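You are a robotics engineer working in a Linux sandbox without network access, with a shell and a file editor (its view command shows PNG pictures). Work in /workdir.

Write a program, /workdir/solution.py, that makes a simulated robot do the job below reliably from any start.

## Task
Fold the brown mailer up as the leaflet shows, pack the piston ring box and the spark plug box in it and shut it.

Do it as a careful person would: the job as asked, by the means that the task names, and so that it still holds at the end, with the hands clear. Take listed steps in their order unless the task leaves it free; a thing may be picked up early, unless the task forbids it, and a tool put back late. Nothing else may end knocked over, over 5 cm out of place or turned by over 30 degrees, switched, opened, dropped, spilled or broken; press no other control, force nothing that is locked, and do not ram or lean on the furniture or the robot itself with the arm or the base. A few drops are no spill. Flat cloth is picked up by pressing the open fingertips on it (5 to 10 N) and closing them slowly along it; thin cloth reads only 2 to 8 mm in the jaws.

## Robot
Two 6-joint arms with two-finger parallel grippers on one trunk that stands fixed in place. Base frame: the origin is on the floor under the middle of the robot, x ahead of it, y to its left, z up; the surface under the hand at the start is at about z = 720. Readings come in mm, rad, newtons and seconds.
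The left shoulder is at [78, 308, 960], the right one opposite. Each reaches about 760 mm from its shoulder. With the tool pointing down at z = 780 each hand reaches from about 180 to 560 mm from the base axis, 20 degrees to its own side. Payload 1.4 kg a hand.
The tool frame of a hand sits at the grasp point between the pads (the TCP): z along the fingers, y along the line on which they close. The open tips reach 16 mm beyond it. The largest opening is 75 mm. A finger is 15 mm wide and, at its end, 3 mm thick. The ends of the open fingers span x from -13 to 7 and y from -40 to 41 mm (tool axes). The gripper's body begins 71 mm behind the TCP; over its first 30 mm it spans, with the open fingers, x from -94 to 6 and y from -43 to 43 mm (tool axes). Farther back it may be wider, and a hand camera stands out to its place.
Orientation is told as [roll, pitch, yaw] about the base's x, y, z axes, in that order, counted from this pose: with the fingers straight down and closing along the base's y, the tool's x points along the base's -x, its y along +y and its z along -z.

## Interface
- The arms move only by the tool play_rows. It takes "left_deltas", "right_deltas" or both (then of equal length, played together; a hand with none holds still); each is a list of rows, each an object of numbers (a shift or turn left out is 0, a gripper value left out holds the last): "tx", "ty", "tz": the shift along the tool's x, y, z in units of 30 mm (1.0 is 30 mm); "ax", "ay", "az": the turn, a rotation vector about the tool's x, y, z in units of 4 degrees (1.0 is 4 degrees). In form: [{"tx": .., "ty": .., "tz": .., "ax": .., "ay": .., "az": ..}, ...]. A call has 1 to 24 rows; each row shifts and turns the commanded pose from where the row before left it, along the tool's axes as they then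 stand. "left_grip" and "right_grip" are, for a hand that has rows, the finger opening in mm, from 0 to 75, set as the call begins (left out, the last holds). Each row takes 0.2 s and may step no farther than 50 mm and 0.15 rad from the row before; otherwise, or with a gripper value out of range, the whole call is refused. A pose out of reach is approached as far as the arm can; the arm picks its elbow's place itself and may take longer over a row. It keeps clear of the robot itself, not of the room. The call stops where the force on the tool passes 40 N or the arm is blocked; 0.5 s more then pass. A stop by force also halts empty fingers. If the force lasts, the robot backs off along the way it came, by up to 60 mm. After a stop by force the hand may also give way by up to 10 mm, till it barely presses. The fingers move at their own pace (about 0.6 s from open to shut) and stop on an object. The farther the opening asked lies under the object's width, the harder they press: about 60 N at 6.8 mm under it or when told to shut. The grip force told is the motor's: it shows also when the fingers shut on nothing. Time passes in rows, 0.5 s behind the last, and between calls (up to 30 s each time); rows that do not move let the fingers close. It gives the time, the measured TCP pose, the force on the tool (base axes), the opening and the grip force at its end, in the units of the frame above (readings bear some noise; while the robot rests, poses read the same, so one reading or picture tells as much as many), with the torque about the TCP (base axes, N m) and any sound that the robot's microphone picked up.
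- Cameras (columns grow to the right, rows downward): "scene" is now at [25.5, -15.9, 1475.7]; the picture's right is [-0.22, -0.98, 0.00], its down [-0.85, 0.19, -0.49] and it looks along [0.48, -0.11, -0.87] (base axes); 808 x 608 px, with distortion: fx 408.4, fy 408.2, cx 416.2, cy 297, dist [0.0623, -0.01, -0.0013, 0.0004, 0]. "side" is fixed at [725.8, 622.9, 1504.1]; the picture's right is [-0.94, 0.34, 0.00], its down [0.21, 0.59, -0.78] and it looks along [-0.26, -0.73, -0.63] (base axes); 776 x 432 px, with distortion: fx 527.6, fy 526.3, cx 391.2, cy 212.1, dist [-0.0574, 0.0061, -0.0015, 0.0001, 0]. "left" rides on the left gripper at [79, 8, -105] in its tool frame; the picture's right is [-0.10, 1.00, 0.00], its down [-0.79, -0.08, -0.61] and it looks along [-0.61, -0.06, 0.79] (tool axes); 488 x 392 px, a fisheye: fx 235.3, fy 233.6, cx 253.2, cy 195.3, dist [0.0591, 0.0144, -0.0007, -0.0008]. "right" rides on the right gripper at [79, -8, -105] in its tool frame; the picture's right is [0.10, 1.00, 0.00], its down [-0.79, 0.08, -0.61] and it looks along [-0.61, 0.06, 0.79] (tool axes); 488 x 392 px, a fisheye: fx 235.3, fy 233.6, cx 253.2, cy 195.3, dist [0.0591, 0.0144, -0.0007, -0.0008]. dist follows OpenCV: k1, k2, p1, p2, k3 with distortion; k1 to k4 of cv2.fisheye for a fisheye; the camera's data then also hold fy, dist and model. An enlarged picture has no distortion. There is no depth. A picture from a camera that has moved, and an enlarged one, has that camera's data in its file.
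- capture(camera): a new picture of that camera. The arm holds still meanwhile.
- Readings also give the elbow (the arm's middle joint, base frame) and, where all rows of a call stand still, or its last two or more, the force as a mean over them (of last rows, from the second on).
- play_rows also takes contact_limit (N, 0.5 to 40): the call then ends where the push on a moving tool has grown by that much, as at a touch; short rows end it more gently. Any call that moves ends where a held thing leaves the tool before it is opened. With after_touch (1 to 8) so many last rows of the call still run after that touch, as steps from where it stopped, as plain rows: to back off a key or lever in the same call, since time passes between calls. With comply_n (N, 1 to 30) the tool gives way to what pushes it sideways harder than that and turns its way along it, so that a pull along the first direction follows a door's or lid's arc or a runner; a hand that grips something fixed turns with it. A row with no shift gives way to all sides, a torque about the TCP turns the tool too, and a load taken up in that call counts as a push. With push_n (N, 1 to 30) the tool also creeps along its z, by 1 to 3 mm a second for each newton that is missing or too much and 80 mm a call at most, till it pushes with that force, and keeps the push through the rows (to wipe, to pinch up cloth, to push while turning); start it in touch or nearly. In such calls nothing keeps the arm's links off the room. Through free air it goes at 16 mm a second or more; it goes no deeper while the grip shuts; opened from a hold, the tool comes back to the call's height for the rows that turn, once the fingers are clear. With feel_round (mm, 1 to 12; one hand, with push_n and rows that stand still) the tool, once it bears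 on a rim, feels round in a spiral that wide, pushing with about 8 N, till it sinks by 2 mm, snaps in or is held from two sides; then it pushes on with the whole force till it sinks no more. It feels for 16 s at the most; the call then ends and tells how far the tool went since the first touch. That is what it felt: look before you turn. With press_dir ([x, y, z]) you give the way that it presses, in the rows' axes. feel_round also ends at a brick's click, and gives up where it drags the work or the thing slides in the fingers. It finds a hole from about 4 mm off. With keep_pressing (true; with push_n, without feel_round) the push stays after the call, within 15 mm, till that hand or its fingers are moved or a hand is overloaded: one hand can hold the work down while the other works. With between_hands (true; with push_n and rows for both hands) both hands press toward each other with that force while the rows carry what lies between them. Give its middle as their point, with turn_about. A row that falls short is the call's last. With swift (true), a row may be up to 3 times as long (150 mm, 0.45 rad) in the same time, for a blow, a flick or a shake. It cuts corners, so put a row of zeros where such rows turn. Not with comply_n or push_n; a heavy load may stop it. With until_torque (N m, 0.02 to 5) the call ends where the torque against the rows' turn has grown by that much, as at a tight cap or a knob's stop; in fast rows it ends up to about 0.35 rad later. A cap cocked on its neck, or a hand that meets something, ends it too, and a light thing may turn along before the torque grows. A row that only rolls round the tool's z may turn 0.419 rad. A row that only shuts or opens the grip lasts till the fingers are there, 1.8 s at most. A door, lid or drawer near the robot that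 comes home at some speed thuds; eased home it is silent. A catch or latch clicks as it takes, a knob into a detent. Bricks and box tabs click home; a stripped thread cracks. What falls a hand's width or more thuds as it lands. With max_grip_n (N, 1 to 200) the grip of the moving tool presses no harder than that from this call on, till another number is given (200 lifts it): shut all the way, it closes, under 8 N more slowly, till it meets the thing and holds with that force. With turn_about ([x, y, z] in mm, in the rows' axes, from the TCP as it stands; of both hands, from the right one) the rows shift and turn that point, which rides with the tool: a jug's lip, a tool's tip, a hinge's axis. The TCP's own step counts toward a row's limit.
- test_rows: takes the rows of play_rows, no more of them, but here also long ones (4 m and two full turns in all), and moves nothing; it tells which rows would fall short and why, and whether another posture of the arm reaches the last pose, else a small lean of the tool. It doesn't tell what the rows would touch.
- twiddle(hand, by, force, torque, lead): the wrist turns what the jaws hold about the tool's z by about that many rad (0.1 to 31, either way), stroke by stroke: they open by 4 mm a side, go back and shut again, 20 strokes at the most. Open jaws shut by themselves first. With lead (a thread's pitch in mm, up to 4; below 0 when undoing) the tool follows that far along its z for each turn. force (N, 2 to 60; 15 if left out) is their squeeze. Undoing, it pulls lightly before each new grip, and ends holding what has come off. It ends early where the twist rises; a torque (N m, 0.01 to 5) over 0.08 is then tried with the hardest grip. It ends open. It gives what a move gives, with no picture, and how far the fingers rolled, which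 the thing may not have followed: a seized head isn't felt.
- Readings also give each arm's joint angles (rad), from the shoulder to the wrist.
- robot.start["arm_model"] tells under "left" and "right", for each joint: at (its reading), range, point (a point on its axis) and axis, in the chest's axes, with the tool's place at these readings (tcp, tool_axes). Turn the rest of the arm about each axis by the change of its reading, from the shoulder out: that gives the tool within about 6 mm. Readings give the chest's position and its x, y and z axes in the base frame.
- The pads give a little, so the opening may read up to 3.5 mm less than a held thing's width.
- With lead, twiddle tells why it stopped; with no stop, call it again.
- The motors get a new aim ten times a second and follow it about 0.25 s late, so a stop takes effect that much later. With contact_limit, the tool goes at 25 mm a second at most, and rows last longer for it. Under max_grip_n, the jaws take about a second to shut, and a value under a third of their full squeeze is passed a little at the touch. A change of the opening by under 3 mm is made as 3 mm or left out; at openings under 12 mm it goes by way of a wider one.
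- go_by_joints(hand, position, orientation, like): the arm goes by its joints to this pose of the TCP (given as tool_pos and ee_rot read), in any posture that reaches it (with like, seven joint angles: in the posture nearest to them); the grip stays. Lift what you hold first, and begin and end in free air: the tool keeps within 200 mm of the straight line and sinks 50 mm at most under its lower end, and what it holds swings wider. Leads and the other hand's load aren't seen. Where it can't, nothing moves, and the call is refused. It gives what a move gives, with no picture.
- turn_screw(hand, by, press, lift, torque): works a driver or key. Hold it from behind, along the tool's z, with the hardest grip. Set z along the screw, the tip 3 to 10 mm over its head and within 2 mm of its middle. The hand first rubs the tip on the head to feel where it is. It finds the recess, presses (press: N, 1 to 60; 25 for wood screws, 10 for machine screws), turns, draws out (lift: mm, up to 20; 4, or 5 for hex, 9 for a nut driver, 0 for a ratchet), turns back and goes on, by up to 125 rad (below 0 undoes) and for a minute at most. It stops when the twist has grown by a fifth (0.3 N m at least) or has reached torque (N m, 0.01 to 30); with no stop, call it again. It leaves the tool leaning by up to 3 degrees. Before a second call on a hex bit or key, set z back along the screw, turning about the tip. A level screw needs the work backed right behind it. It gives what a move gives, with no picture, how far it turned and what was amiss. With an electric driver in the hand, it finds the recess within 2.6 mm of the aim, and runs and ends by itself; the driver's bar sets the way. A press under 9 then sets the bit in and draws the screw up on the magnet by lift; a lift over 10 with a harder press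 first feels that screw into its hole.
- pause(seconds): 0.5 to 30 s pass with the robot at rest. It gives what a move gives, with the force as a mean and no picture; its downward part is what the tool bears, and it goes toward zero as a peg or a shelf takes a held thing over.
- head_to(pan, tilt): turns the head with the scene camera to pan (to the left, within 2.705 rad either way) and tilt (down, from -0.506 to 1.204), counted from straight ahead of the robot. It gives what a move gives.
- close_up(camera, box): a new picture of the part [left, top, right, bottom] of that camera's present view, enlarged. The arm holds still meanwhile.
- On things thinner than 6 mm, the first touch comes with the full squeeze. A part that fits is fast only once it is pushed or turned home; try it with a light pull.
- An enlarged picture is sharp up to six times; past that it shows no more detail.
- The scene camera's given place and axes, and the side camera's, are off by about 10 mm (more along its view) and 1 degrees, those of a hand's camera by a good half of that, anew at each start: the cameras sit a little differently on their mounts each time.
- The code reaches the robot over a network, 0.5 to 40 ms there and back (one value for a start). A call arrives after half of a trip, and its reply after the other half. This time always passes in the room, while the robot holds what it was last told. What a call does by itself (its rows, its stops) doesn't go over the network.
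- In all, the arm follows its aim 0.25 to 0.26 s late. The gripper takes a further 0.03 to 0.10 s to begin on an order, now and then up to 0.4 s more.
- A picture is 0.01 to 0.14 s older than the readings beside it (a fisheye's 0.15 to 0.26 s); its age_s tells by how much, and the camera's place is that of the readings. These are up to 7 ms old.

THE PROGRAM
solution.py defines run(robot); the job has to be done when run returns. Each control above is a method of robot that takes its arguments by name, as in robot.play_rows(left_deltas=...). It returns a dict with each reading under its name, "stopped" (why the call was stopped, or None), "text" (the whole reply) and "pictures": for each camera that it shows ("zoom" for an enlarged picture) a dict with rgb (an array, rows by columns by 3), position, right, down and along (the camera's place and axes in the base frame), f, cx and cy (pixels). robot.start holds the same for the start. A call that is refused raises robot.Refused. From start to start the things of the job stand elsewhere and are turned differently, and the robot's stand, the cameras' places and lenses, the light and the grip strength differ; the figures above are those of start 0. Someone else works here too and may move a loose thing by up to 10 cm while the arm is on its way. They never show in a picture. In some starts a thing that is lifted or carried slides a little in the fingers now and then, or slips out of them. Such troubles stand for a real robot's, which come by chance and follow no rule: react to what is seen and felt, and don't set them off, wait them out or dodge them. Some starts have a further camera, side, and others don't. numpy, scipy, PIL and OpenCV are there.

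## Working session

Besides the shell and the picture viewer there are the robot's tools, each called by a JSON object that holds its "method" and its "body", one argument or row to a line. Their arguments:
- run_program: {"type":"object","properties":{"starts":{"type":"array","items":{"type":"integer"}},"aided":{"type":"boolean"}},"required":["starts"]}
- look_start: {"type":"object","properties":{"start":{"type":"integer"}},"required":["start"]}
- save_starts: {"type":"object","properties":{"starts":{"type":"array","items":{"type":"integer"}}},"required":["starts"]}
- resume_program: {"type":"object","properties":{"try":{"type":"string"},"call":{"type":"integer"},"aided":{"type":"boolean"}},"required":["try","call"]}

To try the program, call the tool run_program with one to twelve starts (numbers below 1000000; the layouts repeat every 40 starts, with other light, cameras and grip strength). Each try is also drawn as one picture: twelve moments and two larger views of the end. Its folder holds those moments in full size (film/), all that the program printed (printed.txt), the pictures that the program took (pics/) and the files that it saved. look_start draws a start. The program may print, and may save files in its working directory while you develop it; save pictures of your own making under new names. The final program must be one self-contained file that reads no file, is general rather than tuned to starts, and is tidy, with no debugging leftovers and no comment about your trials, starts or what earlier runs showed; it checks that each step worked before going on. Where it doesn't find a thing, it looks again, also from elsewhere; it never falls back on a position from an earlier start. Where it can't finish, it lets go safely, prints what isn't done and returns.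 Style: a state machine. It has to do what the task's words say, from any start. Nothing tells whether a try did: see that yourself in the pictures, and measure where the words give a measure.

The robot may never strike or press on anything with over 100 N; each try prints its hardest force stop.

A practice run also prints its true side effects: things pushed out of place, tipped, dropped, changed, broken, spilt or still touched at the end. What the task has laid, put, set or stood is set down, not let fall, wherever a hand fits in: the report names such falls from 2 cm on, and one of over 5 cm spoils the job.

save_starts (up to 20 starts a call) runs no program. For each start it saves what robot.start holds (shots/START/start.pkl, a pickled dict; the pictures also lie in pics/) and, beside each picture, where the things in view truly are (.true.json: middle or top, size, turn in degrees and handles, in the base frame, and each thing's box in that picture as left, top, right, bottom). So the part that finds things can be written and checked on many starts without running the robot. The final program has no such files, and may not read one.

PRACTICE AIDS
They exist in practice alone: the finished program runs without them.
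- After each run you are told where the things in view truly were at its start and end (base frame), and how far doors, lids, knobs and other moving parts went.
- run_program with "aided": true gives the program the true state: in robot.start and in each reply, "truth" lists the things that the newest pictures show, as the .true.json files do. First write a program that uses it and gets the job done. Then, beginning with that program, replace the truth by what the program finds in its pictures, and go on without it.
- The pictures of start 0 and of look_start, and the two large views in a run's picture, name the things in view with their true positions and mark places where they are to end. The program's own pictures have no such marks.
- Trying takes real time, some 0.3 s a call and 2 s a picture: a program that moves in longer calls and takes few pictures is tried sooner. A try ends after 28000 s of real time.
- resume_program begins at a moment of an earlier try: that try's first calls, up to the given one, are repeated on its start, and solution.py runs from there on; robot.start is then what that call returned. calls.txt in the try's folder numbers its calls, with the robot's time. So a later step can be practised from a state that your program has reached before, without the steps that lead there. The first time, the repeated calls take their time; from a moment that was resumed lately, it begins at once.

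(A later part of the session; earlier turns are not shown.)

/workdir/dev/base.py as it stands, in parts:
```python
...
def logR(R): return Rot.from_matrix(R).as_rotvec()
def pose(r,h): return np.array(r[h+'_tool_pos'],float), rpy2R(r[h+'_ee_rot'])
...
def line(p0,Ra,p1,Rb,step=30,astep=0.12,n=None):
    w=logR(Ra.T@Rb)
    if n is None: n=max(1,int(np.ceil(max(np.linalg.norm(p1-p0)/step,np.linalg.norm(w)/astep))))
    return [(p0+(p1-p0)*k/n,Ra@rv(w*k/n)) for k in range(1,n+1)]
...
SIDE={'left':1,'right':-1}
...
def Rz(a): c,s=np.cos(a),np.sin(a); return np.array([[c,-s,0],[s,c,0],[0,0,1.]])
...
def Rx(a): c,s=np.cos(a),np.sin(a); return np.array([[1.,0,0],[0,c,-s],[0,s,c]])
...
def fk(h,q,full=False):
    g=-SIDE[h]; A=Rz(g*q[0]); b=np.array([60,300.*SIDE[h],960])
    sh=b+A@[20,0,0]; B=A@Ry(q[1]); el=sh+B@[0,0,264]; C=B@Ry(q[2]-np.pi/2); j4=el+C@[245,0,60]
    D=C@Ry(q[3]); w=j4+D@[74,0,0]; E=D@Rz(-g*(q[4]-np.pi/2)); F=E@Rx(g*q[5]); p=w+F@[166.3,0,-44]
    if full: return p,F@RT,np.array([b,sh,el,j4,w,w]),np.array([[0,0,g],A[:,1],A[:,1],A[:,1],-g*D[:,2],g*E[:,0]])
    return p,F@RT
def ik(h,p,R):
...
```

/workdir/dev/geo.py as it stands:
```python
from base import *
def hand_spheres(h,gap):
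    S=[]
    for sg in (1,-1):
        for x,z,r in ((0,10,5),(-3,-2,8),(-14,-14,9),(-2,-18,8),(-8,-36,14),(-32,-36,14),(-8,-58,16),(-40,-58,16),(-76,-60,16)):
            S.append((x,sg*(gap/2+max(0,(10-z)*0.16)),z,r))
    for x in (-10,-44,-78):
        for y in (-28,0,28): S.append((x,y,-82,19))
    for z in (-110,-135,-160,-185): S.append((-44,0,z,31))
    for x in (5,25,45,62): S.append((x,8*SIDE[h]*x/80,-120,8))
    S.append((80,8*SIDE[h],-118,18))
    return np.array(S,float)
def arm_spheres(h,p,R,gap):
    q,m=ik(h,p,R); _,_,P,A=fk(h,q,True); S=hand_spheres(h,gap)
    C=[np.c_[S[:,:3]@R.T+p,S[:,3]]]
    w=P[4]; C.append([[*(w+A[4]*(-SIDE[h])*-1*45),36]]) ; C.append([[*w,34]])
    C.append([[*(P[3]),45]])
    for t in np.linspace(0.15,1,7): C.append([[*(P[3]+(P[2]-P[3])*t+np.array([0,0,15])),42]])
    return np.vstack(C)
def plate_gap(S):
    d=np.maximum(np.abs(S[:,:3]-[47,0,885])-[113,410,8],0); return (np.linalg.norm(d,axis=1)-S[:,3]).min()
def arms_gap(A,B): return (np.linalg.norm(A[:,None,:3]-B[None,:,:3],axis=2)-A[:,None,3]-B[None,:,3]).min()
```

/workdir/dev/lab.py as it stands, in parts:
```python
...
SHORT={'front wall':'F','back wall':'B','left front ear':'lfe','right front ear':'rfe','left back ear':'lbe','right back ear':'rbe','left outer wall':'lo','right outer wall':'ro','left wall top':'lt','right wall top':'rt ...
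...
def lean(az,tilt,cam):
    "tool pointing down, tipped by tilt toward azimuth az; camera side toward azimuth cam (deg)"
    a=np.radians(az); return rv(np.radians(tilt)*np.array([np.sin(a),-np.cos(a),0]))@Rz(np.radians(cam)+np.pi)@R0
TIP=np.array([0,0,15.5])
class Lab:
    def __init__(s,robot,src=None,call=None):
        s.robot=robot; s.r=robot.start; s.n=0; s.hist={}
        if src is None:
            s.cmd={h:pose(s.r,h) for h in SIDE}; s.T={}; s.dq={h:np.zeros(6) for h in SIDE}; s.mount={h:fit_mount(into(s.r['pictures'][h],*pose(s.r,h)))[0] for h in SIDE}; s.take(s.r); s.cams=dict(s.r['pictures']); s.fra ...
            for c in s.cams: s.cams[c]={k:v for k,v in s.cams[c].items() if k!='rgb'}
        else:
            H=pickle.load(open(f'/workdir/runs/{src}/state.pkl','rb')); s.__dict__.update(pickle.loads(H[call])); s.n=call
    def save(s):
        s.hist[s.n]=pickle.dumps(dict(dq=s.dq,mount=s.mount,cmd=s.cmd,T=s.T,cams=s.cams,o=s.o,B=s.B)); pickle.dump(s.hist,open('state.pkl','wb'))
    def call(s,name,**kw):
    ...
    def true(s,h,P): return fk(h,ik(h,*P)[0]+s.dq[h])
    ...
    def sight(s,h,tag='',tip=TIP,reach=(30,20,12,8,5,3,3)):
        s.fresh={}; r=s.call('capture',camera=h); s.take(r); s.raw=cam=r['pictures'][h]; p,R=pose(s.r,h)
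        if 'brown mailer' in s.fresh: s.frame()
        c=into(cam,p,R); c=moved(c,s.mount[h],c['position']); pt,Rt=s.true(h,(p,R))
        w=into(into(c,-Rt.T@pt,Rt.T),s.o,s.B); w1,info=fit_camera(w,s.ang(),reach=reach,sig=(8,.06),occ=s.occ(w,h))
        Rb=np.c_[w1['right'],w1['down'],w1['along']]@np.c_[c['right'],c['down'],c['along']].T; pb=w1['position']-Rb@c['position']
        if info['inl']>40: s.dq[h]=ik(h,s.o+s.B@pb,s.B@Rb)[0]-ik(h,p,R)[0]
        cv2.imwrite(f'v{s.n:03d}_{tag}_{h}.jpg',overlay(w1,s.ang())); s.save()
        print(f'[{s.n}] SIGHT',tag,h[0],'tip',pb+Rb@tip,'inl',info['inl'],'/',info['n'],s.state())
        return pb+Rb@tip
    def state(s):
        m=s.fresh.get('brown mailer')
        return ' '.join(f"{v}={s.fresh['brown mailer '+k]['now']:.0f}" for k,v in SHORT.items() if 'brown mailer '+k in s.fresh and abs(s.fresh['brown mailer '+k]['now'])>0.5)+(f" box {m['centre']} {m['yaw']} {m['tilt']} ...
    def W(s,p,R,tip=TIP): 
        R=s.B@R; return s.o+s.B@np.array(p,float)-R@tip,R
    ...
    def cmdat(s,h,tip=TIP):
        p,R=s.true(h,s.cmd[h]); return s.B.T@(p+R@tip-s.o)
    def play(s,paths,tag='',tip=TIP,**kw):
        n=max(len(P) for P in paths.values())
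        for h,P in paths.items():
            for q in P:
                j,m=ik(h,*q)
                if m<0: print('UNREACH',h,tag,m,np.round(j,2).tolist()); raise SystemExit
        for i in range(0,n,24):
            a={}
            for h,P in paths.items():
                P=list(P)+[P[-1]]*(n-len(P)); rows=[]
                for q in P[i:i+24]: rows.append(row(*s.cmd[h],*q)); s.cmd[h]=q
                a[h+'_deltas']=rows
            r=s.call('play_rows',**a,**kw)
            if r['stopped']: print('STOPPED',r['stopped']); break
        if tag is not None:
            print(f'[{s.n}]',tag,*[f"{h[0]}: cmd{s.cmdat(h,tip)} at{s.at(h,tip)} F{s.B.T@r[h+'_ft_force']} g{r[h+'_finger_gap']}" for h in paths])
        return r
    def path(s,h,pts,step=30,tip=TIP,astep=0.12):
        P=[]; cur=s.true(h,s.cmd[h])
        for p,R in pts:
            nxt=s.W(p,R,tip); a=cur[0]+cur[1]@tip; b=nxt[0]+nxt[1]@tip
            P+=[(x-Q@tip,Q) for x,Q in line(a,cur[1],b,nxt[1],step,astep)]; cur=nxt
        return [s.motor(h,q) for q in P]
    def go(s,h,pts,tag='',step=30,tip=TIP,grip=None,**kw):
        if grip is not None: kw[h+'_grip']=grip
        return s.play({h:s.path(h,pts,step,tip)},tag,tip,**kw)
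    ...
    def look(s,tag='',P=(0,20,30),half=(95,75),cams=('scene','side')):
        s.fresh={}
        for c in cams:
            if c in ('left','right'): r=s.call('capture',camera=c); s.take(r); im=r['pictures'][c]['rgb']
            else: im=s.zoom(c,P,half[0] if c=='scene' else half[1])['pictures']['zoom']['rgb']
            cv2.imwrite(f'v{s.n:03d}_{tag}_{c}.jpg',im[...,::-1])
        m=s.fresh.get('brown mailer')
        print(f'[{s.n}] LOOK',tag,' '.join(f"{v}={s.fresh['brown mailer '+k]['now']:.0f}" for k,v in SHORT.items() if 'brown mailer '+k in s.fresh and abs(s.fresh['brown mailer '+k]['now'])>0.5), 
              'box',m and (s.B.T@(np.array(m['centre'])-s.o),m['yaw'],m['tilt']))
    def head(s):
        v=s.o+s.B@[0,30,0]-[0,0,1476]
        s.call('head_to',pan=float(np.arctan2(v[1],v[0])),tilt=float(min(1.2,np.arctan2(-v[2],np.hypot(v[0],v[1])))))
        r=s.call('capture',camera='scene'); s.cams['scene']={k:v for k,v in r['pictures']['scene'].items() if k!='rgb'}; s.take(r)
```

```bash
cd /workdir; cat > solution.py <<'E'
import sys,os
sys.path.insert(0,'/workdir/dev')
from lab import *
def run(robot):
    L=Lab(robot); L.head()
    Rl=lean(30,35,200); Rr=Rx(np.radians(20))@lean(180,20,0)
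    L.play({'left':L.path('left',[((-50,20,120),Rl),((-50,20,30),Rl)]),'right':L.path('right',[((50,-120,120),Rr),((50,-120,30),Rr)])},'above',left_grip=0,right_grip=0)
    L.sight('left','a'); L.sight('right','a')
    L.go('left',[((-50,20,5),Rl),((-50,20,-20),Rl)],'pin',step=6)
    L.go('right',[((50,-117,12),Rr)],'near',step=8)
    L.sight('right','b')
    L.go('right',[((50,-117,-3),Rr)],'down',step=4)
    L.sight('right','c')
    for y,z in ((-110,-3),(-104,-2),(-98,-1),(-96,2),(-95,5),(-95,8),(-94,12),(-92,17),(-88,25)):
        L.go('right',[((50,y,z),Rr)],'lift',step=4); L.sight('right',f'lift{z}')
    L.look('end')
E
python3 dev/dry.py 23
```

```text
dry done
```

{"method": "run_program", "body": {
  "starts": [23],
  "aided": true
}}

```text
start 23: the program ran to its end; ended at 21 s after 30 calls; force stops 0; side effects: spares mailer is still touched; picture: runs/013_start23/film.png
truly, at the start (base frame, mm): brown mailer middle [436.0, -73.0, 721.0], turned -120.0 degrees; piston ring box middle [449.0, 199.0, 728.0], turned -178.0 degrees; brown mailer inside top [439.0, -74.0, 723.0], turned -120.0 degrees; spark plug box middle [374.0, 113.0, 730.0], turned -123.0 degrees; brown mailer right front ear middle [316.0, -124.0, 721.0], turned to -0.0 degrees (shut 90.0, open 0.0); brown mailer right outer wall middle [379.0, -173.0, 721.0], turned to -0.0 degrees (shut 90.0, open 0.0); brown mailer right wall top middle [362.0, -201.0, 721.0], turned to -0.0 degrees (shut 90.0, open 0.0); brown mailer right inner wall middle [346.0, -229.0, 721.0], turned to -0.0 degrees (shut 90.0, open 0.0); brown mailer front wall middle [367.0, -33.0, 721.0], turned to 0.0 degrees (shut 90.0, open 0.0); brown mailer right back ear middle [452.0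, -202.0, 721.0], turned to 0.0 degrees (shut 90.0, open 0.0); brown mailer back wall middle [506.0, -112.0, 721.0], turned to -0.0 degrees (shut 90.0, open 0.0); brown mailer left front ear middle [420.0, 57.0, 721.0], turned to -0.0 degrees (shut 90.0, open 0.0); lapping stick middle [350.0, -370.0, 729.0], turned -127.0 degrees; brown mailer right lid wing middle [526.0, -235.0, 721.0], turned to 0.0 degrees (shut 90.0, open 0.0); brown mailer left outer wall middle [493.0, 28.0, 721.0], turned to -0.0 degrees (shut 90.0, open 0.0); brown mailer lid middle [573.0, -151.0, 721.0], turned to -0.0 degrees (shut 90.0, open 0.0)
truly, at the end (base frame, mm): brown mailer middle [444.0, -80.0, 721.0], turned -117.0 degrees; piston ring box middle [449.0, 199.0, 728.0], turned -178.0 degrees; brown mailer inside top [447.0, -81.0, 723.0], turned -117.0 degrees; spark plug box middle [374.0, 113.0, 730.0], turned -123.0 degrees; brown mailer right front ear middle [326.0, -136.0, 722.0], turned to 0.0 degrees (shut 90.0, open 0.0); brown mailer left outer wall middle [497.0, 23.0, 722.0], turned to 0.0 degrees (shut 90.0, open 0.0); brown mailer front wall middle [373.0, -43.0, 722.0], turned to 0.0 degrees (shut 90.0, open 0.0); brown mailer left back ear middle [561.0, -23.0, 722.0], turned to 0.0 degrees (shut 90.0, open 0.0); brown mailer back wall middle [515.0, -116.0, 722.0], turned to 0.0 degrees (shut 90.0, open 0.0); brown mailer left wall top middle [512.0, 52.0, 722.0], turned to 0.0 degrees (shut 90.0, open 0.0); brown mailer left front ear middle [422.0, 49.0, 722.0], turned to 0.0 degrees (shut 90.0, open 0.0); brown mailer right outer wall middle [390.0, -182.0, 722.0], turned to 0.0 degrees (shut 90.0, open 0.0); brown mailer left inner wall middle [527.0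, 80.0, 722.0], turned to 0.0 degrees (shut 90.0, open 0.0); brown mailer right wall top middle [375.0, -211.0, 722.0], turned to -0.0 degrees (shut 90.0, open 0.0); brown mailer left lid wing middle [629.0, -67.0, 722.0], turned to 0.0 degrees (shut 90.0, open 0.0); brown mailer lid middle [584.0, -153.0, 722.0], turned to -0.0 degrees (shut 90.0, open 0.0)
truly, parts that move: brown mailer right front ear turns from 90 (shut) to 0 (open) degrees: -0 at the start, -0 to -0 on the way, 0 at the end; brown mailer right outer wall turns from 90 (shut) to 0 (open) degrees: -0 at the start, -0 to -0 on the way, 0 at the end; brown mailer right wall top turns from 90 (shut) to 0 (open) degrees: -0 at the start, -0 to -0 on the way, -0 at the end; brown mailer right inner wall turns from 90 (shut) to 0 (open) degrees: -0 at the start, -0 to -0 on the way, -0 at the end; brown mailer front wall turns from 90 (shut) to 0 (open) degrees: 0 at the start, 0 to 0 on the way, 0 at the end; brown mailer right back ear turns from 90 (shut) to 0 (open) degrees: 0 at the start, 0 to 0 on the way, 0 at the end; brown mailer back wall turns from 90 (shut) to 0 (open) degrees: -0 at the start, -0 to -0 on the way, 0 at the end; brown mailer left front ear turns from 90 (shut) to 0 (open) degrees: -0 at the start, -0 to -0 on the way, 0 at the end
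ve l: cmd[-50.  20.  30.] at[-52.86  22.36  38.01] F[0.4  0.11 0.7 ] g0.0 r: cmd[  50. -120.   30.] at[  46.2  -121.52   34.03] F[ 0.96 -0.26  0.9 ] g0.0
[4] SIGHT a l tip [-45.96  30.48  47.01] inl 295 / 346  box [436.0, -73.0, 721.0] -120.0 0
[5] SIGHT a r tip [  35.44 -132.46   37.52] inl 210 / 302  box [436.0, -73.0, 721.0] -120.0 0
[6] pin l: cmd[-50.  20. -20.] at[-46.15  26.2   10.67] F[-1.26 -3.62  8.9 ] g0.0
[7] near r: cmd[  50. -117.   12.] at[  52.14 -119.26   12.  ] F[ 0.7  -0.41  1.2 ] g0.0
[8] SIGHT b r tip [  51.29 -124.75   12.47] inl 163 / 251  box [439.0, -75.0, 721.0] -120.0 0
[9] down r: cmd[  50. -117.   -3.] at[  49.97 -121.55    3.14] F[ 3.19 -3.12  7.1 ] g0.0
[10] SIGHT c r tip [  50.86 -120.92    1.74] inl 100 / 181  box [439.0, -75.0, 721.0] -120.0 0
[11] lift r: cmd[  50. -110.   -3.] at[  50.76 -120.49    1.54] F[ 3.93 -4.2   8.6 ] g0.0
[12] SIGHT lift-3 r tip [  50.78 -121.17    1.68] inl 98 / 180  box [439.0, -75.0, 721.0] -120.0 0
[13] lift r: cmd[  50. -104.   -2.] at[  50.48 -121.1     1.84] F[ 3.49 -7.45 11.  ] g0.0
[14] SIGHT lift-2 r tip [  50.81 -121.12    1.96] inl 99 / 178  box [439.0, -75.0, 721.0] -120.0 0
[15] lift r: cmd[ 50. -98.  -1.] at[  50.69 -120.82    1.84] F[ 3.72 -9.05 11.3 ] g0.0
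[16] SIGHT lift-1 r tip [  50.74 -121.37    2.18] inl 108 / 180  box [439.0, -75.0, 721.0] -120.0 0
[17] lift r: cmd[ 50. -96.   2.] at[  50.54 -121.11    2.08] F[ 2.45 -8.05  8.6 ] g0.0
[18] SIGHT lift2 r tip [  50.54 -121.15    2.05] inl 109 / 177  box [439.0, -75.0, 721.0] -120.0 0
[19] lift r: cmd[ 50. -95.   5.] at[  52.97 -104.13    4.14] F[ 0.89 -1.34  1.9 ] g0.0
[20] SIGHT lift5 r tip [  49.33 -111.63    2.89] inl 103 / 164  box [443.0, -79.0, 721.0] -117.0 0
[21] lift r: cmd[ 50. -95.   8.] at[ 49.8  -99.11   4.83] F[-0.98 -0.72 -1.3 ] g0.0
[22] SIGHT lift8 r tip [ 47.78 -98.29   5.76] inl 151 / 201  box [444.0, -80.0, 721.0] -117.0 0
[23] lift r: cmd[ 50. -94.  12.] at[ 50.41 -95.7    9.72] F[-1.34 -0.46 -0.5 ] g0.0
[24] SIGHT lift12 r tip [ 50.73 -95.97   9.87] inl 181 / 232  box [444.0, -80.0, 721.0] -117.0 0
[25] lift r: cmd[ 50. -92.  17.] at[ 50.44 -93.77  14.16] F[-1.08  0.57 -1.1 ] g0.0
[26] SIGHT lift17 r tip [ 50.17 -93.64  14.71] inl 208 / 261  box [444.0, -80.0, 721.0] -117.0 0
[27] lift r: cmd[ 50. -88.  25.] at[ 52.47 -89.14  20.91] F[-0.54  0.17 -1.1 ] g0.0
[28] SIGHT lift25 r tip [ 52.72 -89.21  21.18] inl 232 / 286  box [444.0, -80.0, 721.0] -117.0 0
[30] LOOK end  box (array([0., 0., 1.]), -117.0, 0)
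```

```bash
cd /workdir; cat > solution.py <<'E'
import sys,os
sys.path.insert(0,'/workdir/dev')
from lab import *
def run(robot):
    L=Lab(robot,'013_start23',10)
    L.frame=lambda:None
    Rl=lean(30,35,200); Rr=Rx(np.radians(20))@lean(180,20,0)
    L.go('left',[((-50,20,-30),Rl)],'pin',step=6)
    for y in (10,0,-10,-20):
        L.go('left',[((-50,y,-30),Rl)],'drag',step=4); L.look('drag',P=(50,-110,0),half=(25,25),cams=('scene',))
    for y,z in ((-108,-2),(-106,2),(-105,5),(-105,8),(-104,12),(-102,17),(-98,25)):
        L.go('right',[((50,y,z),Rr)],'lift',step=3); L.look(f'lift{z}',P=(50,-110,0),half=(25,25),cams=('scene',))
E
python3 - <<'E'
s=open('/workdir/dev/lab.py').read()
s=s.replace("""' '.join(f"{v}={s.fresh['brown mailer '+k]['now']:.0f}" for k,v in SHORT.items() if 'brown mailer '+k in s.fresh and abs(s.fresh['brown mailer '+k]['now'])>0.5), 
              'box',m and (s.B.T@(np.array(m['centre'])-s.o),m['yaw'],m['tilt']))""","s.state())")
s=s.replace("""(f" box {m['centre']} {m['yaw']} {m['tilt']}" if m else '')""","""(f" box {s.B.T@(m['centre']-s.o)} {m['yaw']} {m['tilt']}" if m else '')""")
open('/workdir/dev/lab.py','w').write(s)
E
```

```text
(no output)
```

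{"method": "resume_program", "body": {
  "try": "013_start23",
  "call": 10,
  "aided": true
}}

```text
start 23: the program ran to its end; ended at 25 s after 23 calls; force stops 0; side effects: spares mailer is still touched; picture: runs/014_start23/film.png
truly, at the start (base frame, mm): brown mailer middle [436.0, -73.0, 721.0], turned -120.0 degrees; piston ring box middle [449.0, 199.0, 728.0], turned -178.0 degrees; brown mailer inside top [439.0, -74.0, 723.0], turned -120.0 degrees; spark plug box middle [374.0, 113.0, 730.0], turned -123.0 degrees; brown mailer right front ear middle [316.0, -124.0, 721.0], turned to -0.0 degrees (shut 90.0, open 0.0); brown mailer right outer wall middle [379.0, -173.0, 721.0], turned to -0.0 degrees (shut 90.0, open 0.0); brown mailer right wall top middle [362.0, -201.0, 721.0], turned to -0.0 degrees (shut 90.0, open 0.0); brown mailer right inner wall middle [346.0, -229.0, 721.0], turned to -0.0 degrees (shut 90.0, open 0.0); brown mailer front wall middle [367.0, -33.0, 721.0], turned to 0.0 degrees (shut 90.0, open 0.0); brown mailer right back ear middle [452.0, -202.0, 721.0], turned to 0.0 degrees (shut 90.0, open 0.0); brown mailer back wall middle [506.0, -112.0, 721.0], turned to -0.0 degrees (shut 90.0, open 0.0); brown mailer left front ear middle [420.0, 57.0, 721.0], turned to -0.0 degrees (shut 90.0, open 0.0); lapping stick middle [350.0, -370.0, 729.0], turned -127.0 degrees; brown mailer right lid wing middle [526.0, -235.0, 721.0], turned to 0.0 degrees (shut 90.0, open 0.0); brown mailer left outer wall middle [493.0, 28.0, 721.0], turned to -0.0 degrees (shut 90.0, open 0.0); brown mailer lid middle [573.0, -151.0, 721.0], turned to -0.0 degrees (shut 90.0, open 0.0)
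truly, at the end (base frame, mm): brown mailer middle [443.0, -79.0, 721.0], turned -120.0 degrees; piston ring box middle [449.0, 199.0, 728.0], turned -178.0 degrees; brown mailer inside top [446.0, -81.0, 723.0], turned -120.0 degrees; spark plug box middle [374.0, 113.0, 730.0], turned -123.0 degrees; brown mailer left outer wall middle [501.0, 21.0, 722.0], turned to 0.0 degrees (shut 90.0, open 0.0); brown mailer right front ear middle [322.0, -130.0, 722.0], turned to 0.0 degrees (shut 90.0, open 0.0); brown mailer front wall middle [374.0, -39.0, 722.0], turned to 0.0 degrees (shut 90.0, open 0.0); brown mailer left back ear middle [563.0, -28.0, 722.0], turned to 0.0 degrees (shut 90.0, open 0.0); brown mailer back wall middle [512.0, -120.0, 722.0], turned to 0.0 degrees (shut 90.0, open 0.0); brown mailer left wall top middle [517.0, 49.0, 722.0], turned to -0.0 degrees (shut 90.0, open 0.0); brown mailer left front ear middle [427.0, 50.0, 722.0], turned to 0.0 degrees (shut 90.0, open 0.0); brown mailer left inner wall middle [533.0, 77.0, 722.0], turned to -0.0 degrees (shut 90.0, open 0.0); brown mailer right outer wall middle [385.0, -179.0, 722.0], turned to 0.0 degrees (shut 90.0, open 0.0); brown mailer right wall top middle [368.0, -208.0, 722.0], turned to -0.0 degrees (shut 90.0, open 0.0); brown mailer left lid wing middle [628.0, -76.0, 722.0], turned to 0.0 degrees (shut 90.0, open 0.0); brown mailer lid middle [580.0, -159.0, 722.0], turned to -0.0 degrees (shut 90.0, open 0.0)
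truly, parts that move: brown mailer right front ear turns from 90 (shut) to 0 (open) degrees: -0 at the start, -0 to -0 on the way, 0 at the end; brown mailer right outer wall turns from 90 (shut) to 0 (open) degrees: -0 at the start, -0 to -0 on the way, 0 at the end; brown mailer right wall top turns from 90 (shut) to 0 (open) degrees: -0 at the start, -0 to -0 on the way, -0 at the end; brown mailer right inner wall turns from 90 (shut) to 0 (open) degrees: -0 at the start, -0 to -0 on the way, -0 at the end; brown mailer front wall turns from 90 (shut) to 0 (open) degrees: 0 at the start, 0 to 0 on the way, 0 at the end; brown mailer right back ear turns from 90 (shut) to 0 (open) degrees: 0 at the start, 0 to 0 on the way, 0 at the end; brown mailer back wall turns from 90 (shut) to 0 (open) degrees: -0 at the start, -0 to -0 on the way, 0 at the end; brown mailer left front ear turns from 90 (shut) to 0 (open) degrees: -0 at the start, -0 to -0 on the way, 0 at the end
[11] pin l: cmd[-50.  20. -30.] at[-43.78  28.74  10.28] F[-1.49 -7.21 11.5 ] g0.0
[12] drag l: cmd[-50.  10. -30.] at[-43.76  27.94  10.61] F[-3.  -3.  12.2] g0.0
[13] LOOK drag  box [1.46 5.46 1.  ] -120.0 0
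[14] drag l: cmd[-50.   0. -30.] at[-44.    26.66  10.6 ] F[-1.14 -1.23 11.2 ] g0.0
[15] LOOK drag  box [1.46 5.46 1.  ] -120.0 0
[16] drag l: cmd[-50. -10. -30.] at[-44.12  25.85  10.57] F[-2.23 -0.13  8.7 ] g0.0
[17] LOOK drag  box [1.46 5.46 1.  ] -120.0 0
[18] drag l: cmd[-50. -20. -30.] at[-44.15  24.76  11.03] F[-1.35  1.53  7.  ] g0.0
[19] LOOK drag  box [1.46 5.46 1.  ] -120.0 0
[20] lift r: cmd[  50. -108.   -2.] at[  50.47 -120.47    1.7 ] F[ 3.75 -5.69  8.6 ] g0.0
[21] LOOK lift-2  box [1.46 5.46 1.  ] -120.0 0
[22] lift r: cmd[  50. -106.    2.] at[  50.32 -120.35    1.81] F[ 2.18 -5.78  5.9 ] g0.0
[23] LOOK lift2  box [1.46 5.46 1.  ] -120.0 0
[24] lift r: cmd[  50. -105.    5.] at[  53.22 -110.03    2.74] F[ 0.95  0.55 -0.7 ] g0.0
[25] LOOK lift5  box [1.46 5.46 1.  ] -120.0 0
[26] lift r: cmd[  50. -105.    8.] at[  53.01 -109.42    3.14] F[-0.28 -0.51 -1.7 ] g0.0
[27] LOOK lift8  box [1.46 5.46 1.  ] -120.0 0
[28] lift r: cmd[  50. -104.   12.] at[  52.12 -108.62    6.74] F[-0.02 -0.36 -0.7 ] g0.0
[29] LOOK lift12  box [1.46 5.46 1.  ] -120.0 0
[30] lift r: cmd[  50. -102.   17.] at[  51.82 -106.36   12.51] F[ 0.75 -0.49 -1.  ] g0.0
[31] LOOK lift17  box [1.46 5.46 1.  ] -120.0 0
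[32] lift r: cmd[ 50. -98.  25.] at[  52.86 -101.8    20.04] F[-0.39 -0.92 -2.5 ] g0.0
[33] LOOK lift25  box [1.46 5.46 1.  ] -120.0 0
```

```bash
cd /workdir/dev; cat > stiff.py <<'E'
from base import *
import glob
np.set_printoptions(precision=2)
def jac(h,q):
    p,R,P,A=fk(h,q,True); return np.vstack([np.cross(A,(p-P)/1000).T,A.T])
D={h:[] for h in SIDE}
for f in sorted(glob.glob('/workdir/runs/*/log.pkl')):
    with open(f,'rb') as fh:
        while 1:
            try: n,cmd,r=pickle.load(fh)
            except EOFError: break
            for h in SIDE:
                q=ik(h,*pose(r,h))[0]; qc=ik(h,*cmd[h])[0]
                if abs(qc-q).max()<.25: D[h].append(np.r_[qc-q,jac(h,q).T@np.r_[r[h+'_ft_force'],r[h+'_wrist_torque']],q])
for h in SIDE:
    X=np.array(D[h]); print(h,len(X))
    for j in range(6):
        A=np.c_[X[:,j],np.ones(len(X))]; c=np.linalg.lstsq(A,X[:,6+j],rcond=None)[0]; print(j,c,'res',np.std(X[:,6+j]-A@c).round(2),'range deg',np.degrees([X[:,j].min(),X[:,j].max()]))
E
python3 stiff.py
```

```text
left 122
0 [-30.72  -0.08] res 0.31 range deg [-0.39  0.43]
1 [-59.04   0.06] res 0.83 range deg [-1.38  4.25]
2 [-67.73  -0.03] res 0.48 range deg [-1.16  2.25]
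3 [-13.99   0.17] res 0.4 range deg [-3.13  5.  ]
4 [-8.57 -0.04] res 0.14 range deg [-0.6   2.35]
5 [-7.1   0.04] res 0.09 range deg [-0.7   0.83]
right 122
0 [-59.05  -0.08] res 0.26 range deg [-2.05  0.72]
1 [-33.7   -0.04] res 0.56 range deg [-1.16  1.56]
2 [-13.25   0.27] res 0.46 range deg [-1.26  0.75]
3 [-9.29  0.16] res 0.34 range deg [-3.33  0.91]
4 [-9.75 -0.03] res 0.12 range deg [-0.9   3.82]
5 [-5.63  0.01] res 0.06 range deg [-1.97  0.95]
```

```bash
cd /workdir
python3 - <<'E'
s=open('dev/lab.py').read()
a=s.index("    def path(s,h,pts"); b=s.index("    def go(s,h")
s=s[:a]+'''    def aim(s,h,P,F,tip):
        q=ik(h,*P)[0]-s.dq[h]; p,R,O,A=fk(h,q,True)
        return fk(h,q+np.cross(A,(p+R@tip-O)/1000)@F/KP)
    def path(s,h,pts,step=30,tip=TIP,astep=0.12):
        P=[]; cur,F0=s.want.get(h) or (s.true(h,s.cmd[h]),np.zeros(3))
        for p,R,*F in pts:
            F1=s.B@np.array(F[0],float) if F else np.zeros(3)
            nxt=s.W(p,R,tip); a=cur[0]+cur[1]@tip; b=nxt[0]+nxt[1]@tip
            n=int(max(1,np.ceil(np.linalg.norm(b-a)/step),np.ceil(np.linalg.norm(logR(cur[1].T@nxt[1]))/astep),np.ceil(np.linalg.norm(F1-F0)/(step*.25))))
            P+=[s.aim(h,(x-Q@tip,Q),F0+(F1-F0)*(k+1)/n,tip) for k,(x,Q) in enumerate(line(a,cur[1],b,nxt[1],n=n))]; cur=nxt; F0=F1
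        s.want[h]=(cur,F0)
        return P
'''+s[b:]
s=s.replace("TIP=np.array","KP=np.array([80,80,80,10,10,10.])\nTIP=np.array")
s=s.replace("s.n=0; s.hist={}","s.n=0; s.hist={}; s.want={}").replace("dict(dq=s.dq,","dict(want=s.want,dq=s.dq,")
s=s.replace("p,R=s.true(h,s.cmd[h]); return s.B.T@(p+R@tip-s.o)","p,R=s.want[h][0] if h in s.want else s.true(h,s.cmd[h]); return s.B.T@(p+R@tip-s.o)")
s=s.replace("""            for h,P in paths.items():
                P=list(P)""","""            for h,P in paths.items():
                P=list(P)""")
s=s.replace("np.set_printoptions","np.set_printoptions")
s+="np.set_printoptions(precision=1,suppress=True)\n"
open('dev/lab.py','w').write(s)
E
cat > solution.py <<'E'
import sys,os
sys.path.insert(0,'/workdir/dev')
from lab import *
def run(robot):
    L=Lab(robot,'013_start23',5)
    Rl=lean(30,35,200); Rr=Rx(np.radians(8))@lean(180,15,0)
    L.go('left',[((-50,20,10),Rl)],'near',step=10)
    L.go('left',[((-50,20,4),Rl,(0,0,-3)),((-50,20,4),Rl,(0,0,-18))],'pin',step=10)
    L.go('right',[((50,-116,12),Rr)],'near',step=8)
    L.sight('right','b')
    L.go('right',[((50,-116,2),Rr,(0,0,-2))],'down',step=4)
    L.sight('right','c')
    for f in (3,6,8):
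        L.go('right',[((50,-112,2),Rr,(0,f,-2))],'push',step=4); L.sight('right',f'push{f}')
    for y,z,f in ((-112,2,(0,5,0)),(-112,5,(0,5,1)),(-111,9,(0,4,1)),(-109,15,(0,3,1)),(-104,25,(0,2,1))):
        L.go('right',[((50,y,z),Rr,f)],'lift',step=4); L.sight('right',f'lift{z}')
    L.look('end')
E
```

```text
(no output)
```

{"method": "resume_program", "body": {
  "try": "013_start23",
  "call": 5,
  "aided": true
}}

```text
start 23: the program ran to its end; ended at 22 s after 24 calls; force stops 0; side effects: spares mailer is still touched; picture: runs/015_start23/film.png
truly, at the start (base frame, mm): brown mailer middle [436.0, -73.0, 721.0], turned -120.0 degrees; piston ring box middle [449.0, 199.0, 728.0], turned -178.0 degrees; brown mailer inside top [439.0, -74.0, 723.0], turned -120.0 degrees; spark plug box middle [374.0, 113.0, 730.0], turned -123.0 degrees; brown mailer right front ear middle [316.0, -124.0, 721.0], turned to -0.0 degrees (shut 90.0, open 0.0); brown mailer right outer wall middle [379.0, -173.0, 721.0], turned to -0.0 degrees (shut 90.0, open 0.0); brown mailer right wall top middle [362.0, -201.0, 721.0], turned to -0.0 degrees (shut 90.0, open 0.0); brown mailer right inner wall middle [346.0, -229.0, 721.0], turned to -0.0 degrees (shut 90.0, open 0.0); brown mailer front wall middle [367.0, -33.0, 721.0], turned to 0.0 degrees (shut 90.0, open 0.0); brown mailer right back ear middle [452.0, -202.0, 721.0], turned to 0.0 degrees (shut 90.0, open 0.0); brown mailer back wall middle [506.0, -112.0, 721.0], turned to -0.0 degrees (shut 90.0, open 0.0); brown mailer left front ear middle [420.0, 57.0, 721.0], turned to -0.0 degrees (shut 90.0, open 0.0); lapping stick middle [350.0, -370.0, 729.0], turned -127.0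 degrees; brown mailer right lid wing middle [526.0, -235.0, 721.0], turned to 0.0 degrees (shut 90.0, open 0.0); brown mailer left outer wall middle [493.0, 28.0, 721.0], turned to -0.0 degrees (shut 90.0, open 0.0); brown mailer lid middle [573.0, -151.0, 721.0], turned to -0.0 degrees (shut 90.0, open 0.0)
truly, at the end (base frame, mm): brown mailer middle [444.0, -78.0, 721.0], turned -114.0 degrees; piston ring box middle [449.0, 199.0, 728.0], turned -178.0 degrees; brown mailer inside top [448.0, -79.0, 723.0], turned -114.0 degrees; spark plug box middle [374.0, 113.0, 730.0], turned -123.0 degrees; brown mailer left outer wall middle [491.0, 28.0, 722.0], turned to 0.0 degrees (shut 90.0, open 0.0); brown mailer right front ear middle [330.0, -141.0, 722.0], turned to 0.0 degrees (shut 90.0, open 0.0); brown mailer front wall middle [371.0, -45.0, 722.0], turned to 0.0 degrees (shut 90.0, open 0.0); brown mailer left back ear middle [558.0, -14.0, 722.0], turned to 0.0 degrees (shut 90.0, open 0.0); brown mailer back wall middle [517.0, -110.0, 722.0], turned to 0.0 degrees (shut 90.0, open 0.0); brown mailer left wall top middle [505.0, 58.0, 722.0], turned to -0.0 degrees (shut 90.0, open 0.0); brown mailer left front ear middle [415.0, 50.0, 722.0], turned to 0.0 degrees (shut 90.0, open 0.0); brown mailer right outer wall middle [397.0, -183.0, 722.0], turned to 0.1 degrees (shut 90.0, open 0.0); brown mailer left inner wall middle [518.0, 87.0, 722.0], turned to -0.0 degrees (shut 90.0, open 0.0); brown mailer right wall top middle [384.0, -213.0, 722.0], turned to 0.0 degrees (shut 90.0, open 0.0); brown mailer left lid wing middle [628.0, -55.0, 722.0], turned to 0.0 degrees (shut 90.0, open 0.0); brown mailer lid middle [589.0, -142.0, 722.0], turned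 to -0.0 degrees (shut 90.0, open 0.0)
truly, parts that move: brown mailer right front ear turns from 90 (shut) to 0 (open) degrees: -0 at the start, -0 to -0 on the way, 0 at the end; brown mailer right outer wall turns from 90 (shut) to 0 (open) degrees: -0 at the start, -0 to 0.1 on the way, 0.1 at the end; brown mailer right wall top turns from 90 (shut) to 0 (open) degrees: -0 at the start, -0 to -0 on the way, 0 at the end; brown mailer right inner wall turns from 90 (shut) to 0 (open) degrees: -0 at the start, -0 to -0 on the way, 0 at the end; brown mailer front wall turns from 90 (shut) to 0 (open) degrees: 0 at the start, 0 to 0 on the way, 0 at the end; brown mailer right back ear turns from 90 (shut) to 0 (open) degrees: 0 at the start, 0 to 0 on the way, 0 at the end; brown mailer back wall turns from 90 (shut) to 0 (open) degrees: -0 at the start, -0 to -0 on the way, 0 at the end; brown mailer left front ear turns from 90 (shut) to 0 (open) degrees: -0 at the start, -0 to -0 on the way, 0 at the end
[6] near l: cmd[-50.  20.  10.] at[-49.4  20.9  15.2] F[ 0.1 -0.8  0.5] g0.0
[7] pin l: cmd[-50.  20.   4.] at[-52.6  16.8   7.7] F[-1.1 -3.5 21.1] g0.0
[8] near r: cmd[  50. -116.   12.] at[  50.2 -116.6   15. ] F[ 1.4 -0.7  0.5] g0.0
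[9] SIGHT b r tip [  50.9 -116.9   15.6] inl 141 / 192  box [0. 0. 1.] -120.0 0
[10] down r: cmd[  50. -116.    2.] at[  54.8 -117.8    2.1] F[ 2.1 -0.1  3.6] g0.0
[11] SIGHT c r tip [  54.9 -117.9    1.2] inl 134 / 175  box [0. 0. 1.] -120.0 0
[12] push r: cmd[  50. -112.    2.] at[  53.8 -110.     1.7] F[ 1.4 -4.   1.3] g0.0
[13] SIGHT push3 r tip [  54.4 -111.2    1.8] inl 134 / 175  box [0. 0. 1.] -120.0 0
[14] push r: cmd[  50. -112.    2.] at[  53.9 -110.     2. ] F[ 1.3 -5.5  2.3] g0.0
[15] SIGHT push6 r tip [  53.9 -111.4    1.9] inl 131 / 171  box [0. 0. 1.] -120.0 0
[16] push r: cmd[  50. -112.    2.] at[ 51.6 -85.8   6.1] F[ 1.1 -0.1  0.1] g0.0
[17] SIGHT push8 r tip [  41.6 -110.9    3.8] inl 146 / 191  box [0. 0. 1.] -114.0 0
[18] lift r: cmd[  50. -112.    2.] at[ 42.1 -86.2   7.8] F[-0.  -0.9 -0.2] g0.0
[19] SIGHT lift2 r tip [ 45.  -72.4  10.9] inl 209 / 265  box [0. 0. 1.] -114.0 0
[20] lift r: cmd[  50. -112.    5.] at[ 41.5 -82.7  12.7] F[-0.5  0.6 -0.8] g0.0
[21] SIGHT lift5 r tip [ 42.9 -81.2  12.4] inl 186 / 232  box [0. 0. 1.] -114.0 0
[22] lift r: cmd[  50. -111.    9.] at[ 43.1 -88.6  14.1] F[-0.   0.5 -1.7] g0.0
[23] SIGHT lift9 r tip [ 41.4 -88.7  14.8] inl 172 / 226  box [0. 0. 1.] -114.0 0
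[24] lift r: cmd[  50. -109.   15.] at[ 46.9 -92.3  17.2] F[-0.2 -0.2 -1. ] g0.0
[25] SIGHT lift15 r tip [ 47.1 -93.6  17.3] inl 177 / 221  box [0. 0. 1.] -114.0 0
[26] lift r: cmd[  50. -104.   25.] at[ 47.9 -93.7  25.4] F[-0.6 -0.5 -1.8] g0.0
[27] SIGHT lift25 r tip [ 47.7 -94.5  25.9] inl 180 / 223  box [0. 0. 1.] -114.0 0
[29] LOOK end  box [0. 0. 1.] -114.0 0
```

```bash
cd /workdir; cat > solution.py <<'E'
import sys,os
sys.path.insert(0,'/workdir/dev')
from lab import *
def run(robot):
    L=Lab(robot,'015_start23',13)
    Rl=lean(30,35,200); Rr=Rx(np.radians(8))@lean(180,15,0)
    for y,z,f in ((-112,2,(0,3.5,0)),(-112,5,(0,3.5,1)),(-111,9,(0,3.5,1)),(-109,15,(0,3,1)),(-104,25,(0,2,1))):
        L.go('right',[((52,y,z),Rr,f)],'lift',step=4); L.sight('right',f'lift{z}')
    L.look('end')
E
```

```text
(no output)
```

{"method": "resume_program", "body": {
  "try": "015_start23",
  "call": 13,
  "aided": true
}}

```text
start 23: the program ran to its end; ended at 19 s after 12 calls; force stops 0; side effects: spares mailer is still touched; picture: runs/016_start23/film.png
truly, at the start (base frame, mm): brown mailer middle [436.0, -73.0, 721.0], turned -120.0 degrees; piston ring box middle [449.0, 199.0, 728.0], turned -178.0 degrees; brown mailer inside top [439.0, -74.0, 723.0], turned -120.0 degrees; spark plug box middle [374.0, 113.0, 730.0], turned -123.0 degrees; brown mailer right front ear middle [316.0, -124.0, 721.0], turned to -0.0 degrees (shut 90.0, open 0.0); brown mailer right outer wall middle [379.0, -173.0, 721.0], turned to -0.0 degrees (shut 90.0, open 0.0); brown mailer right wall top middle [362.0, -201.0, 721.0], turned to -0.0 degrees (shut 90.0, open 0.0); brown mailer right inner wall middle [346.0, -229.0, 721.0], turned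 to -0.0 degrees (shut 90.0, open 0.0); brown mailer front wall middle [367.0, -33.0, 721.0], turned to 0.0 degrees (shut 90.0, open 0.0); brown mailer right back ear middle [452.0, -202.0, 721.0], turned to 0.0 degrees (shut 90.0, open 0.0); brown mailer back wall middle [506.0, -112.0, 721.0], turned to -0.0 degrees (shut 90.0, open 0.0); brown mailer left front ear middle [420.0, 57.0, 721.0], turned to -0.0 degrees (shut 90.0, open 0.0); lapping stick middle [350.0, -370.0, 729.0], turned -127.0 degrees; brown mailer right lid wing middle [526.0, -235.0, 721.0], turned to 0.0 degrees (shut 90.0, open 0.0); brown mailer left outer wall middle [493.0, 28.0, 721.0], turned to -0.0 degrees (shut 90.0, open 0.0); brown mailer lid middle [573.0, -151.0, 721.0], turned to -0.0 degrees (shut 90.0, open 0.0)
truly, at the end (base frame, mm): brown mailer middle [436.0, -73.0, 721.0], turned -120.0 degrees; piston ring box middle [449.0, 199.0, 728.0], turned -178.0 degrees; brown mailer inside top [440.0, -75.0, 723.0], turned -120.0 degrees; spark plug box middle [374.0, 113.0, 730.0], turned -123.0 degrees; brown mailer left outer wall middle [493.0, 28.0, 721.0], turned to 0.0 degrees (shut 90.0, open 0.0); brown mailer right front ear middle [316.0, -124.0, 722.0], turned to -0.0 degrees (shut 90.0, open 0.0); brown mailer front wall middle [367.0, -33.0, 722.0], turned to 1.1 degrees (shut 90.0, open 0.0); brown mailer left back ear middle [556.0, -21.0, 721.0], turned to 0.0 degrees (shut 90.0, open 0.0); brown mailer back wall middle [506.0, -112.0, 721.0], turned to 0.0 degrees (shut 90.0, open 0.0); brown mailer left wall top middle [510.0, 56.0, 722.0], turned to -0.0 degrees (shut 90.0, open 0.0); brown mailer left front ear middle [420.0, 57.0, 722.0], turned to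 0.0 degrees (shut 90.0, open 0.0); brown mailer right outer wall middle [379.0, -173.0, 721.0], turned to -0.0 degrees (shut 90.0, open 0.0); brown mailer left inner wall middle [526.0, 84.0, 722.0], turned to -0.0 degrees (shut 90.0, open 0.0); brown mailer right wall top middle [363.0, -201.0, 722.0], turned to -0.0 degrees (shut 90.0, open 0.0); brown mailer left lid wing middle [621.0, -68.0, 721.0], turned to 0.0 degrees (shut 90.0, open 0.0); brown mailer lid middle [574.0, -151.0, 722.0], turned to -0.0 degrees (shut 90.0, open 0.0)
truly, parts that move: brown mailer right front ear turns from 90 (shut) to 0 (open) degrees: -0 at the start, -0 to -0 on the way, -0 at the end; brown mailer right outer wall turns from 90 (shut) to 0 (open) degrees: -0 at the start, -0 to -0 on the way, -0 at the end; brown mailer right wall top turns from 90 (shut) to 0 (open) degrees: -0 at the start, -0 to -0 on the way, -0 at the end; brown mailer right inner wall turns from 90 (shut) to 0 (open) degrees: -0 at the start, -0 to -0 on the way, -0 at the end; brown mailer front wall turns from 90 (shut) to 0 (open) degrees: 0 at the start, 0 to 2.8 on the way, 1.1 at the end; brown mailer right back ear turns from 90 (shut) to 0 (open) degrees: 0 at the start, 0 to 0 on the way, 0 at the end; brown mailer back wall turns from 90 (shut) to 0 (open) degrees: -0 at the start, -0 to -0 on the way, 0 at the end; brown mailer left front ear turns from 90 (shut) to 0 (open) degrees: -0 at the start, -0 to -0 on the way, 0 at the end
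[14] lift r: cmd[  52. -112.    2.] at[  54.2 -111.2    2.2] F[-0.2 -3.3  0.3] g0.0
[15] SIGHT lift2 r tip [  54.4 -111.3    2.1] inl 134 / 176  box [0. 0. 1.] -120.0 0
[16] lift r: cmd[  52. -112.    5.] at[  54.  -111.2    2.3] F[ 0.9 -2.7 -1.6] g0.0
[17] SIGHT lift5 r tip [  54.1 -111.2    1.9] inl 137 / 175  box [0. 0. 1.] -120.0 0
[18] lift r: cmd[  52. -111.    9.] at[  53.9 -111.     4.4] F[ 0.2 -3.1 -3. ] g0.0
[19] SIGHT lift9 r tip [  54.  -111.4    4.4] inl 134 / 175 F=3 box [0. 0. 1.] -120.0 0
[20] lift r: cmd[  52. -109.   15.] at[ 49.5 -97.1  15.6] F[ 0.2  0.2 -1.4] g0.0
[21] SIGHT lift15 r tip [ 49.2 -96.7  16.2] inl 168 / 214 F=1 box [0. 0. 1.] -120.0 0
[22] lift r: cmd[  52. -104.   25.] at[ 51.2 -95.4  24.2] F[-0.7 -0.3 -1.3] g0.0
[23] SIGHT lift25 r tip [ 51.5 -95.   24.4] inl 189 / 228 F=1 box [0. 0. 1.] -120.0 0
[25] LOOK end F=1 box [0. 0. 1.] -120.0 0
```

```bash
cd /workdir; cat > solution.py <<'E'
import sys,os
sys.path.insert(0,'/workdir/dev')
from lab import *
def arc(th,r): th=np.radians(th); return r*np.cos(th),r*np.sin(th)
def run(robot):
    L=Lab(robot); L.head()
    Rl=lean(30,35,200); Rr=Rx(np.radians(20))@lean(180,5,0); x=-28
    tip=np.array([0,37.5*np.sign(-Rr[1,1]),15.5])
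    L.play({'left':L.path('left',[((-45,35,120),Rl),((-45,35,30),Rl)]),'right':L.path('right',[((x,-120,120),Rr),((x,-120,30),Rr)],tip=tip)},'above',left_grip=0,right_grip=75)
    L.sight('left','a')
    L.go('left',[((-45,35,10),Rl),((-45,35,4),Rl,(0,0,-3)),((-45,35,4),Rl,(0,0,-18))],'pin',step=10)
    L.sight('right','a',tip)
    L.go('right',[((x,-114,12),Rr)],'near',step=8,tip=tip)
    L.sight('right','b',tip)
    L.go('right',[((x,-114,1),Rr,(0,0,-2))],'down',step=4,tip=tip)
    L.sight('right','c',tip)
    L.go('right',[((x,-110,1),Rr,(0,6,-2))],'push',step=4,tip=tip); L.sight('right','push',tip)
    pts=[((x,-50.5-arc(t,59)[0],1+arc(t,59)[1]),Rr,(0,f,2)) for t,f in ((2,6),(8,5.5),(14,4),(22,2.5),(30,1.5))]
    L.go('right',pts,'lift',step=8,tip=tip); L.sight('right','lift',tip)
    L.look('end')
E
python3 dev/dry.py 23 -v
```

```text
above: ik 0.17 plate 122 arms -9 table 77 [[0.59, 1.05, 1.17, 0.55, 1.07, -1.06], [0.9, 0.84, 1.5, 0.66, 1.9, -0.18]]   <<<<
pin: ik 0.49 plate 168 arms -39 table -9 [[0.59, 1.22, 1.25, 0.62, 1.16, -1.05]]   <<<<
near: ik 0.89 plate 124 arms -36 table 88 [[0.89, 0.88, 1.51, 0.61, 1.9, -0.2]]   <<<<
down: ik 0.94 plate 128 arms -28 table 72 [[0.89, 0.91, 1.51, 0.58, 1.89, -0.2]]   <<<<
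push: ik 0.94 plate 131 arms -39 table 73 [[0.85, 0.91, 1.51, 0.55, 2.0, -0.23]]   <<<<
lift: ik 0.89 plate 143 arms -61 table 82 [[0.85, 0.83, 1.48, 0.65, 1.93, -0.24]]   <<<<
dry done
```

```bash
cd /workdir; cat > /tmp/a.py <<'E'
import sys; sys.path.insert(0,'/workdir/dev')
from lab import *
from geo import *
o=np.array([436,-73,720.]); B=Rz(np.radians(-120))
def W(p,R,tip=TIP): R=B@R; return o+B@np.array(p,float)-R@tip,R
for cam in (180,0):
  for x in (-28,28):
    Rr=Rx(np.radians(20))@lean(180,5,cam); tip=np.array([0,37.5*np.sign(-Rr[1,1]),15.5])
    pr=W((x,-100,15),Rr,tip); Sr=arm_spheres('right',*pr,75); best=[]
    for az in range(-180,180,15):
        for t in (15,25,35,45):
            for c in range(0,360,20):
                P=W((x-10,35,4),lean(az,t,c)); m=ik('left',*P)[1]
                if m<0.15: continue
                S=arm_spheres('left',*P,0)
                if (S[18:,2]-S[18:,3]).min()<735: continue
                best.append((round(arms_gap(S,Sr)),az,t,c,round(m,2)))
    print(cam,x,ik('right',*pr)[1],sorted(best)[::-1][:4])
E
python3 /tmp/a.py
```

```text
180 -28 -0.7982477254011817 [(49, 30, 45, 280, np.float64(0.35)), (46, 15, 35, 20, np.float64(0.17)), (40, 30, 45, 260, np.float64(0.39)), (39, 30, 35, 280, np.float64(0.17))]
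180 28 -0.75359517379878 [(49, 30, 45, 280, np.float64(0.4)), (40, 30, 45, 260, np.float64(0.42)), (39, 30, 35, 280, np.float64(0.19)), (38, 30, 45, 300, np.float64(0.42))]
0 -28 0.9193712259490144 [(8, 15, 35, 20, np.float64(0.17)), (7, 30, 25, 0, np.float64(0.36)), (6, 30, 45, 280, np.float64(0.35)), (6, 15, 45, 200, np.float64(0.23))]
0 28 1.0913546921227661 [(17, 15, 35, 0, np.float64(0.21)), (11, 30, 45, 280, np.float64(0.4)), (11, 15, 45, 200, np.float64(0.27)), (9, 30, 35, 0, np.float64(0.34))]
```

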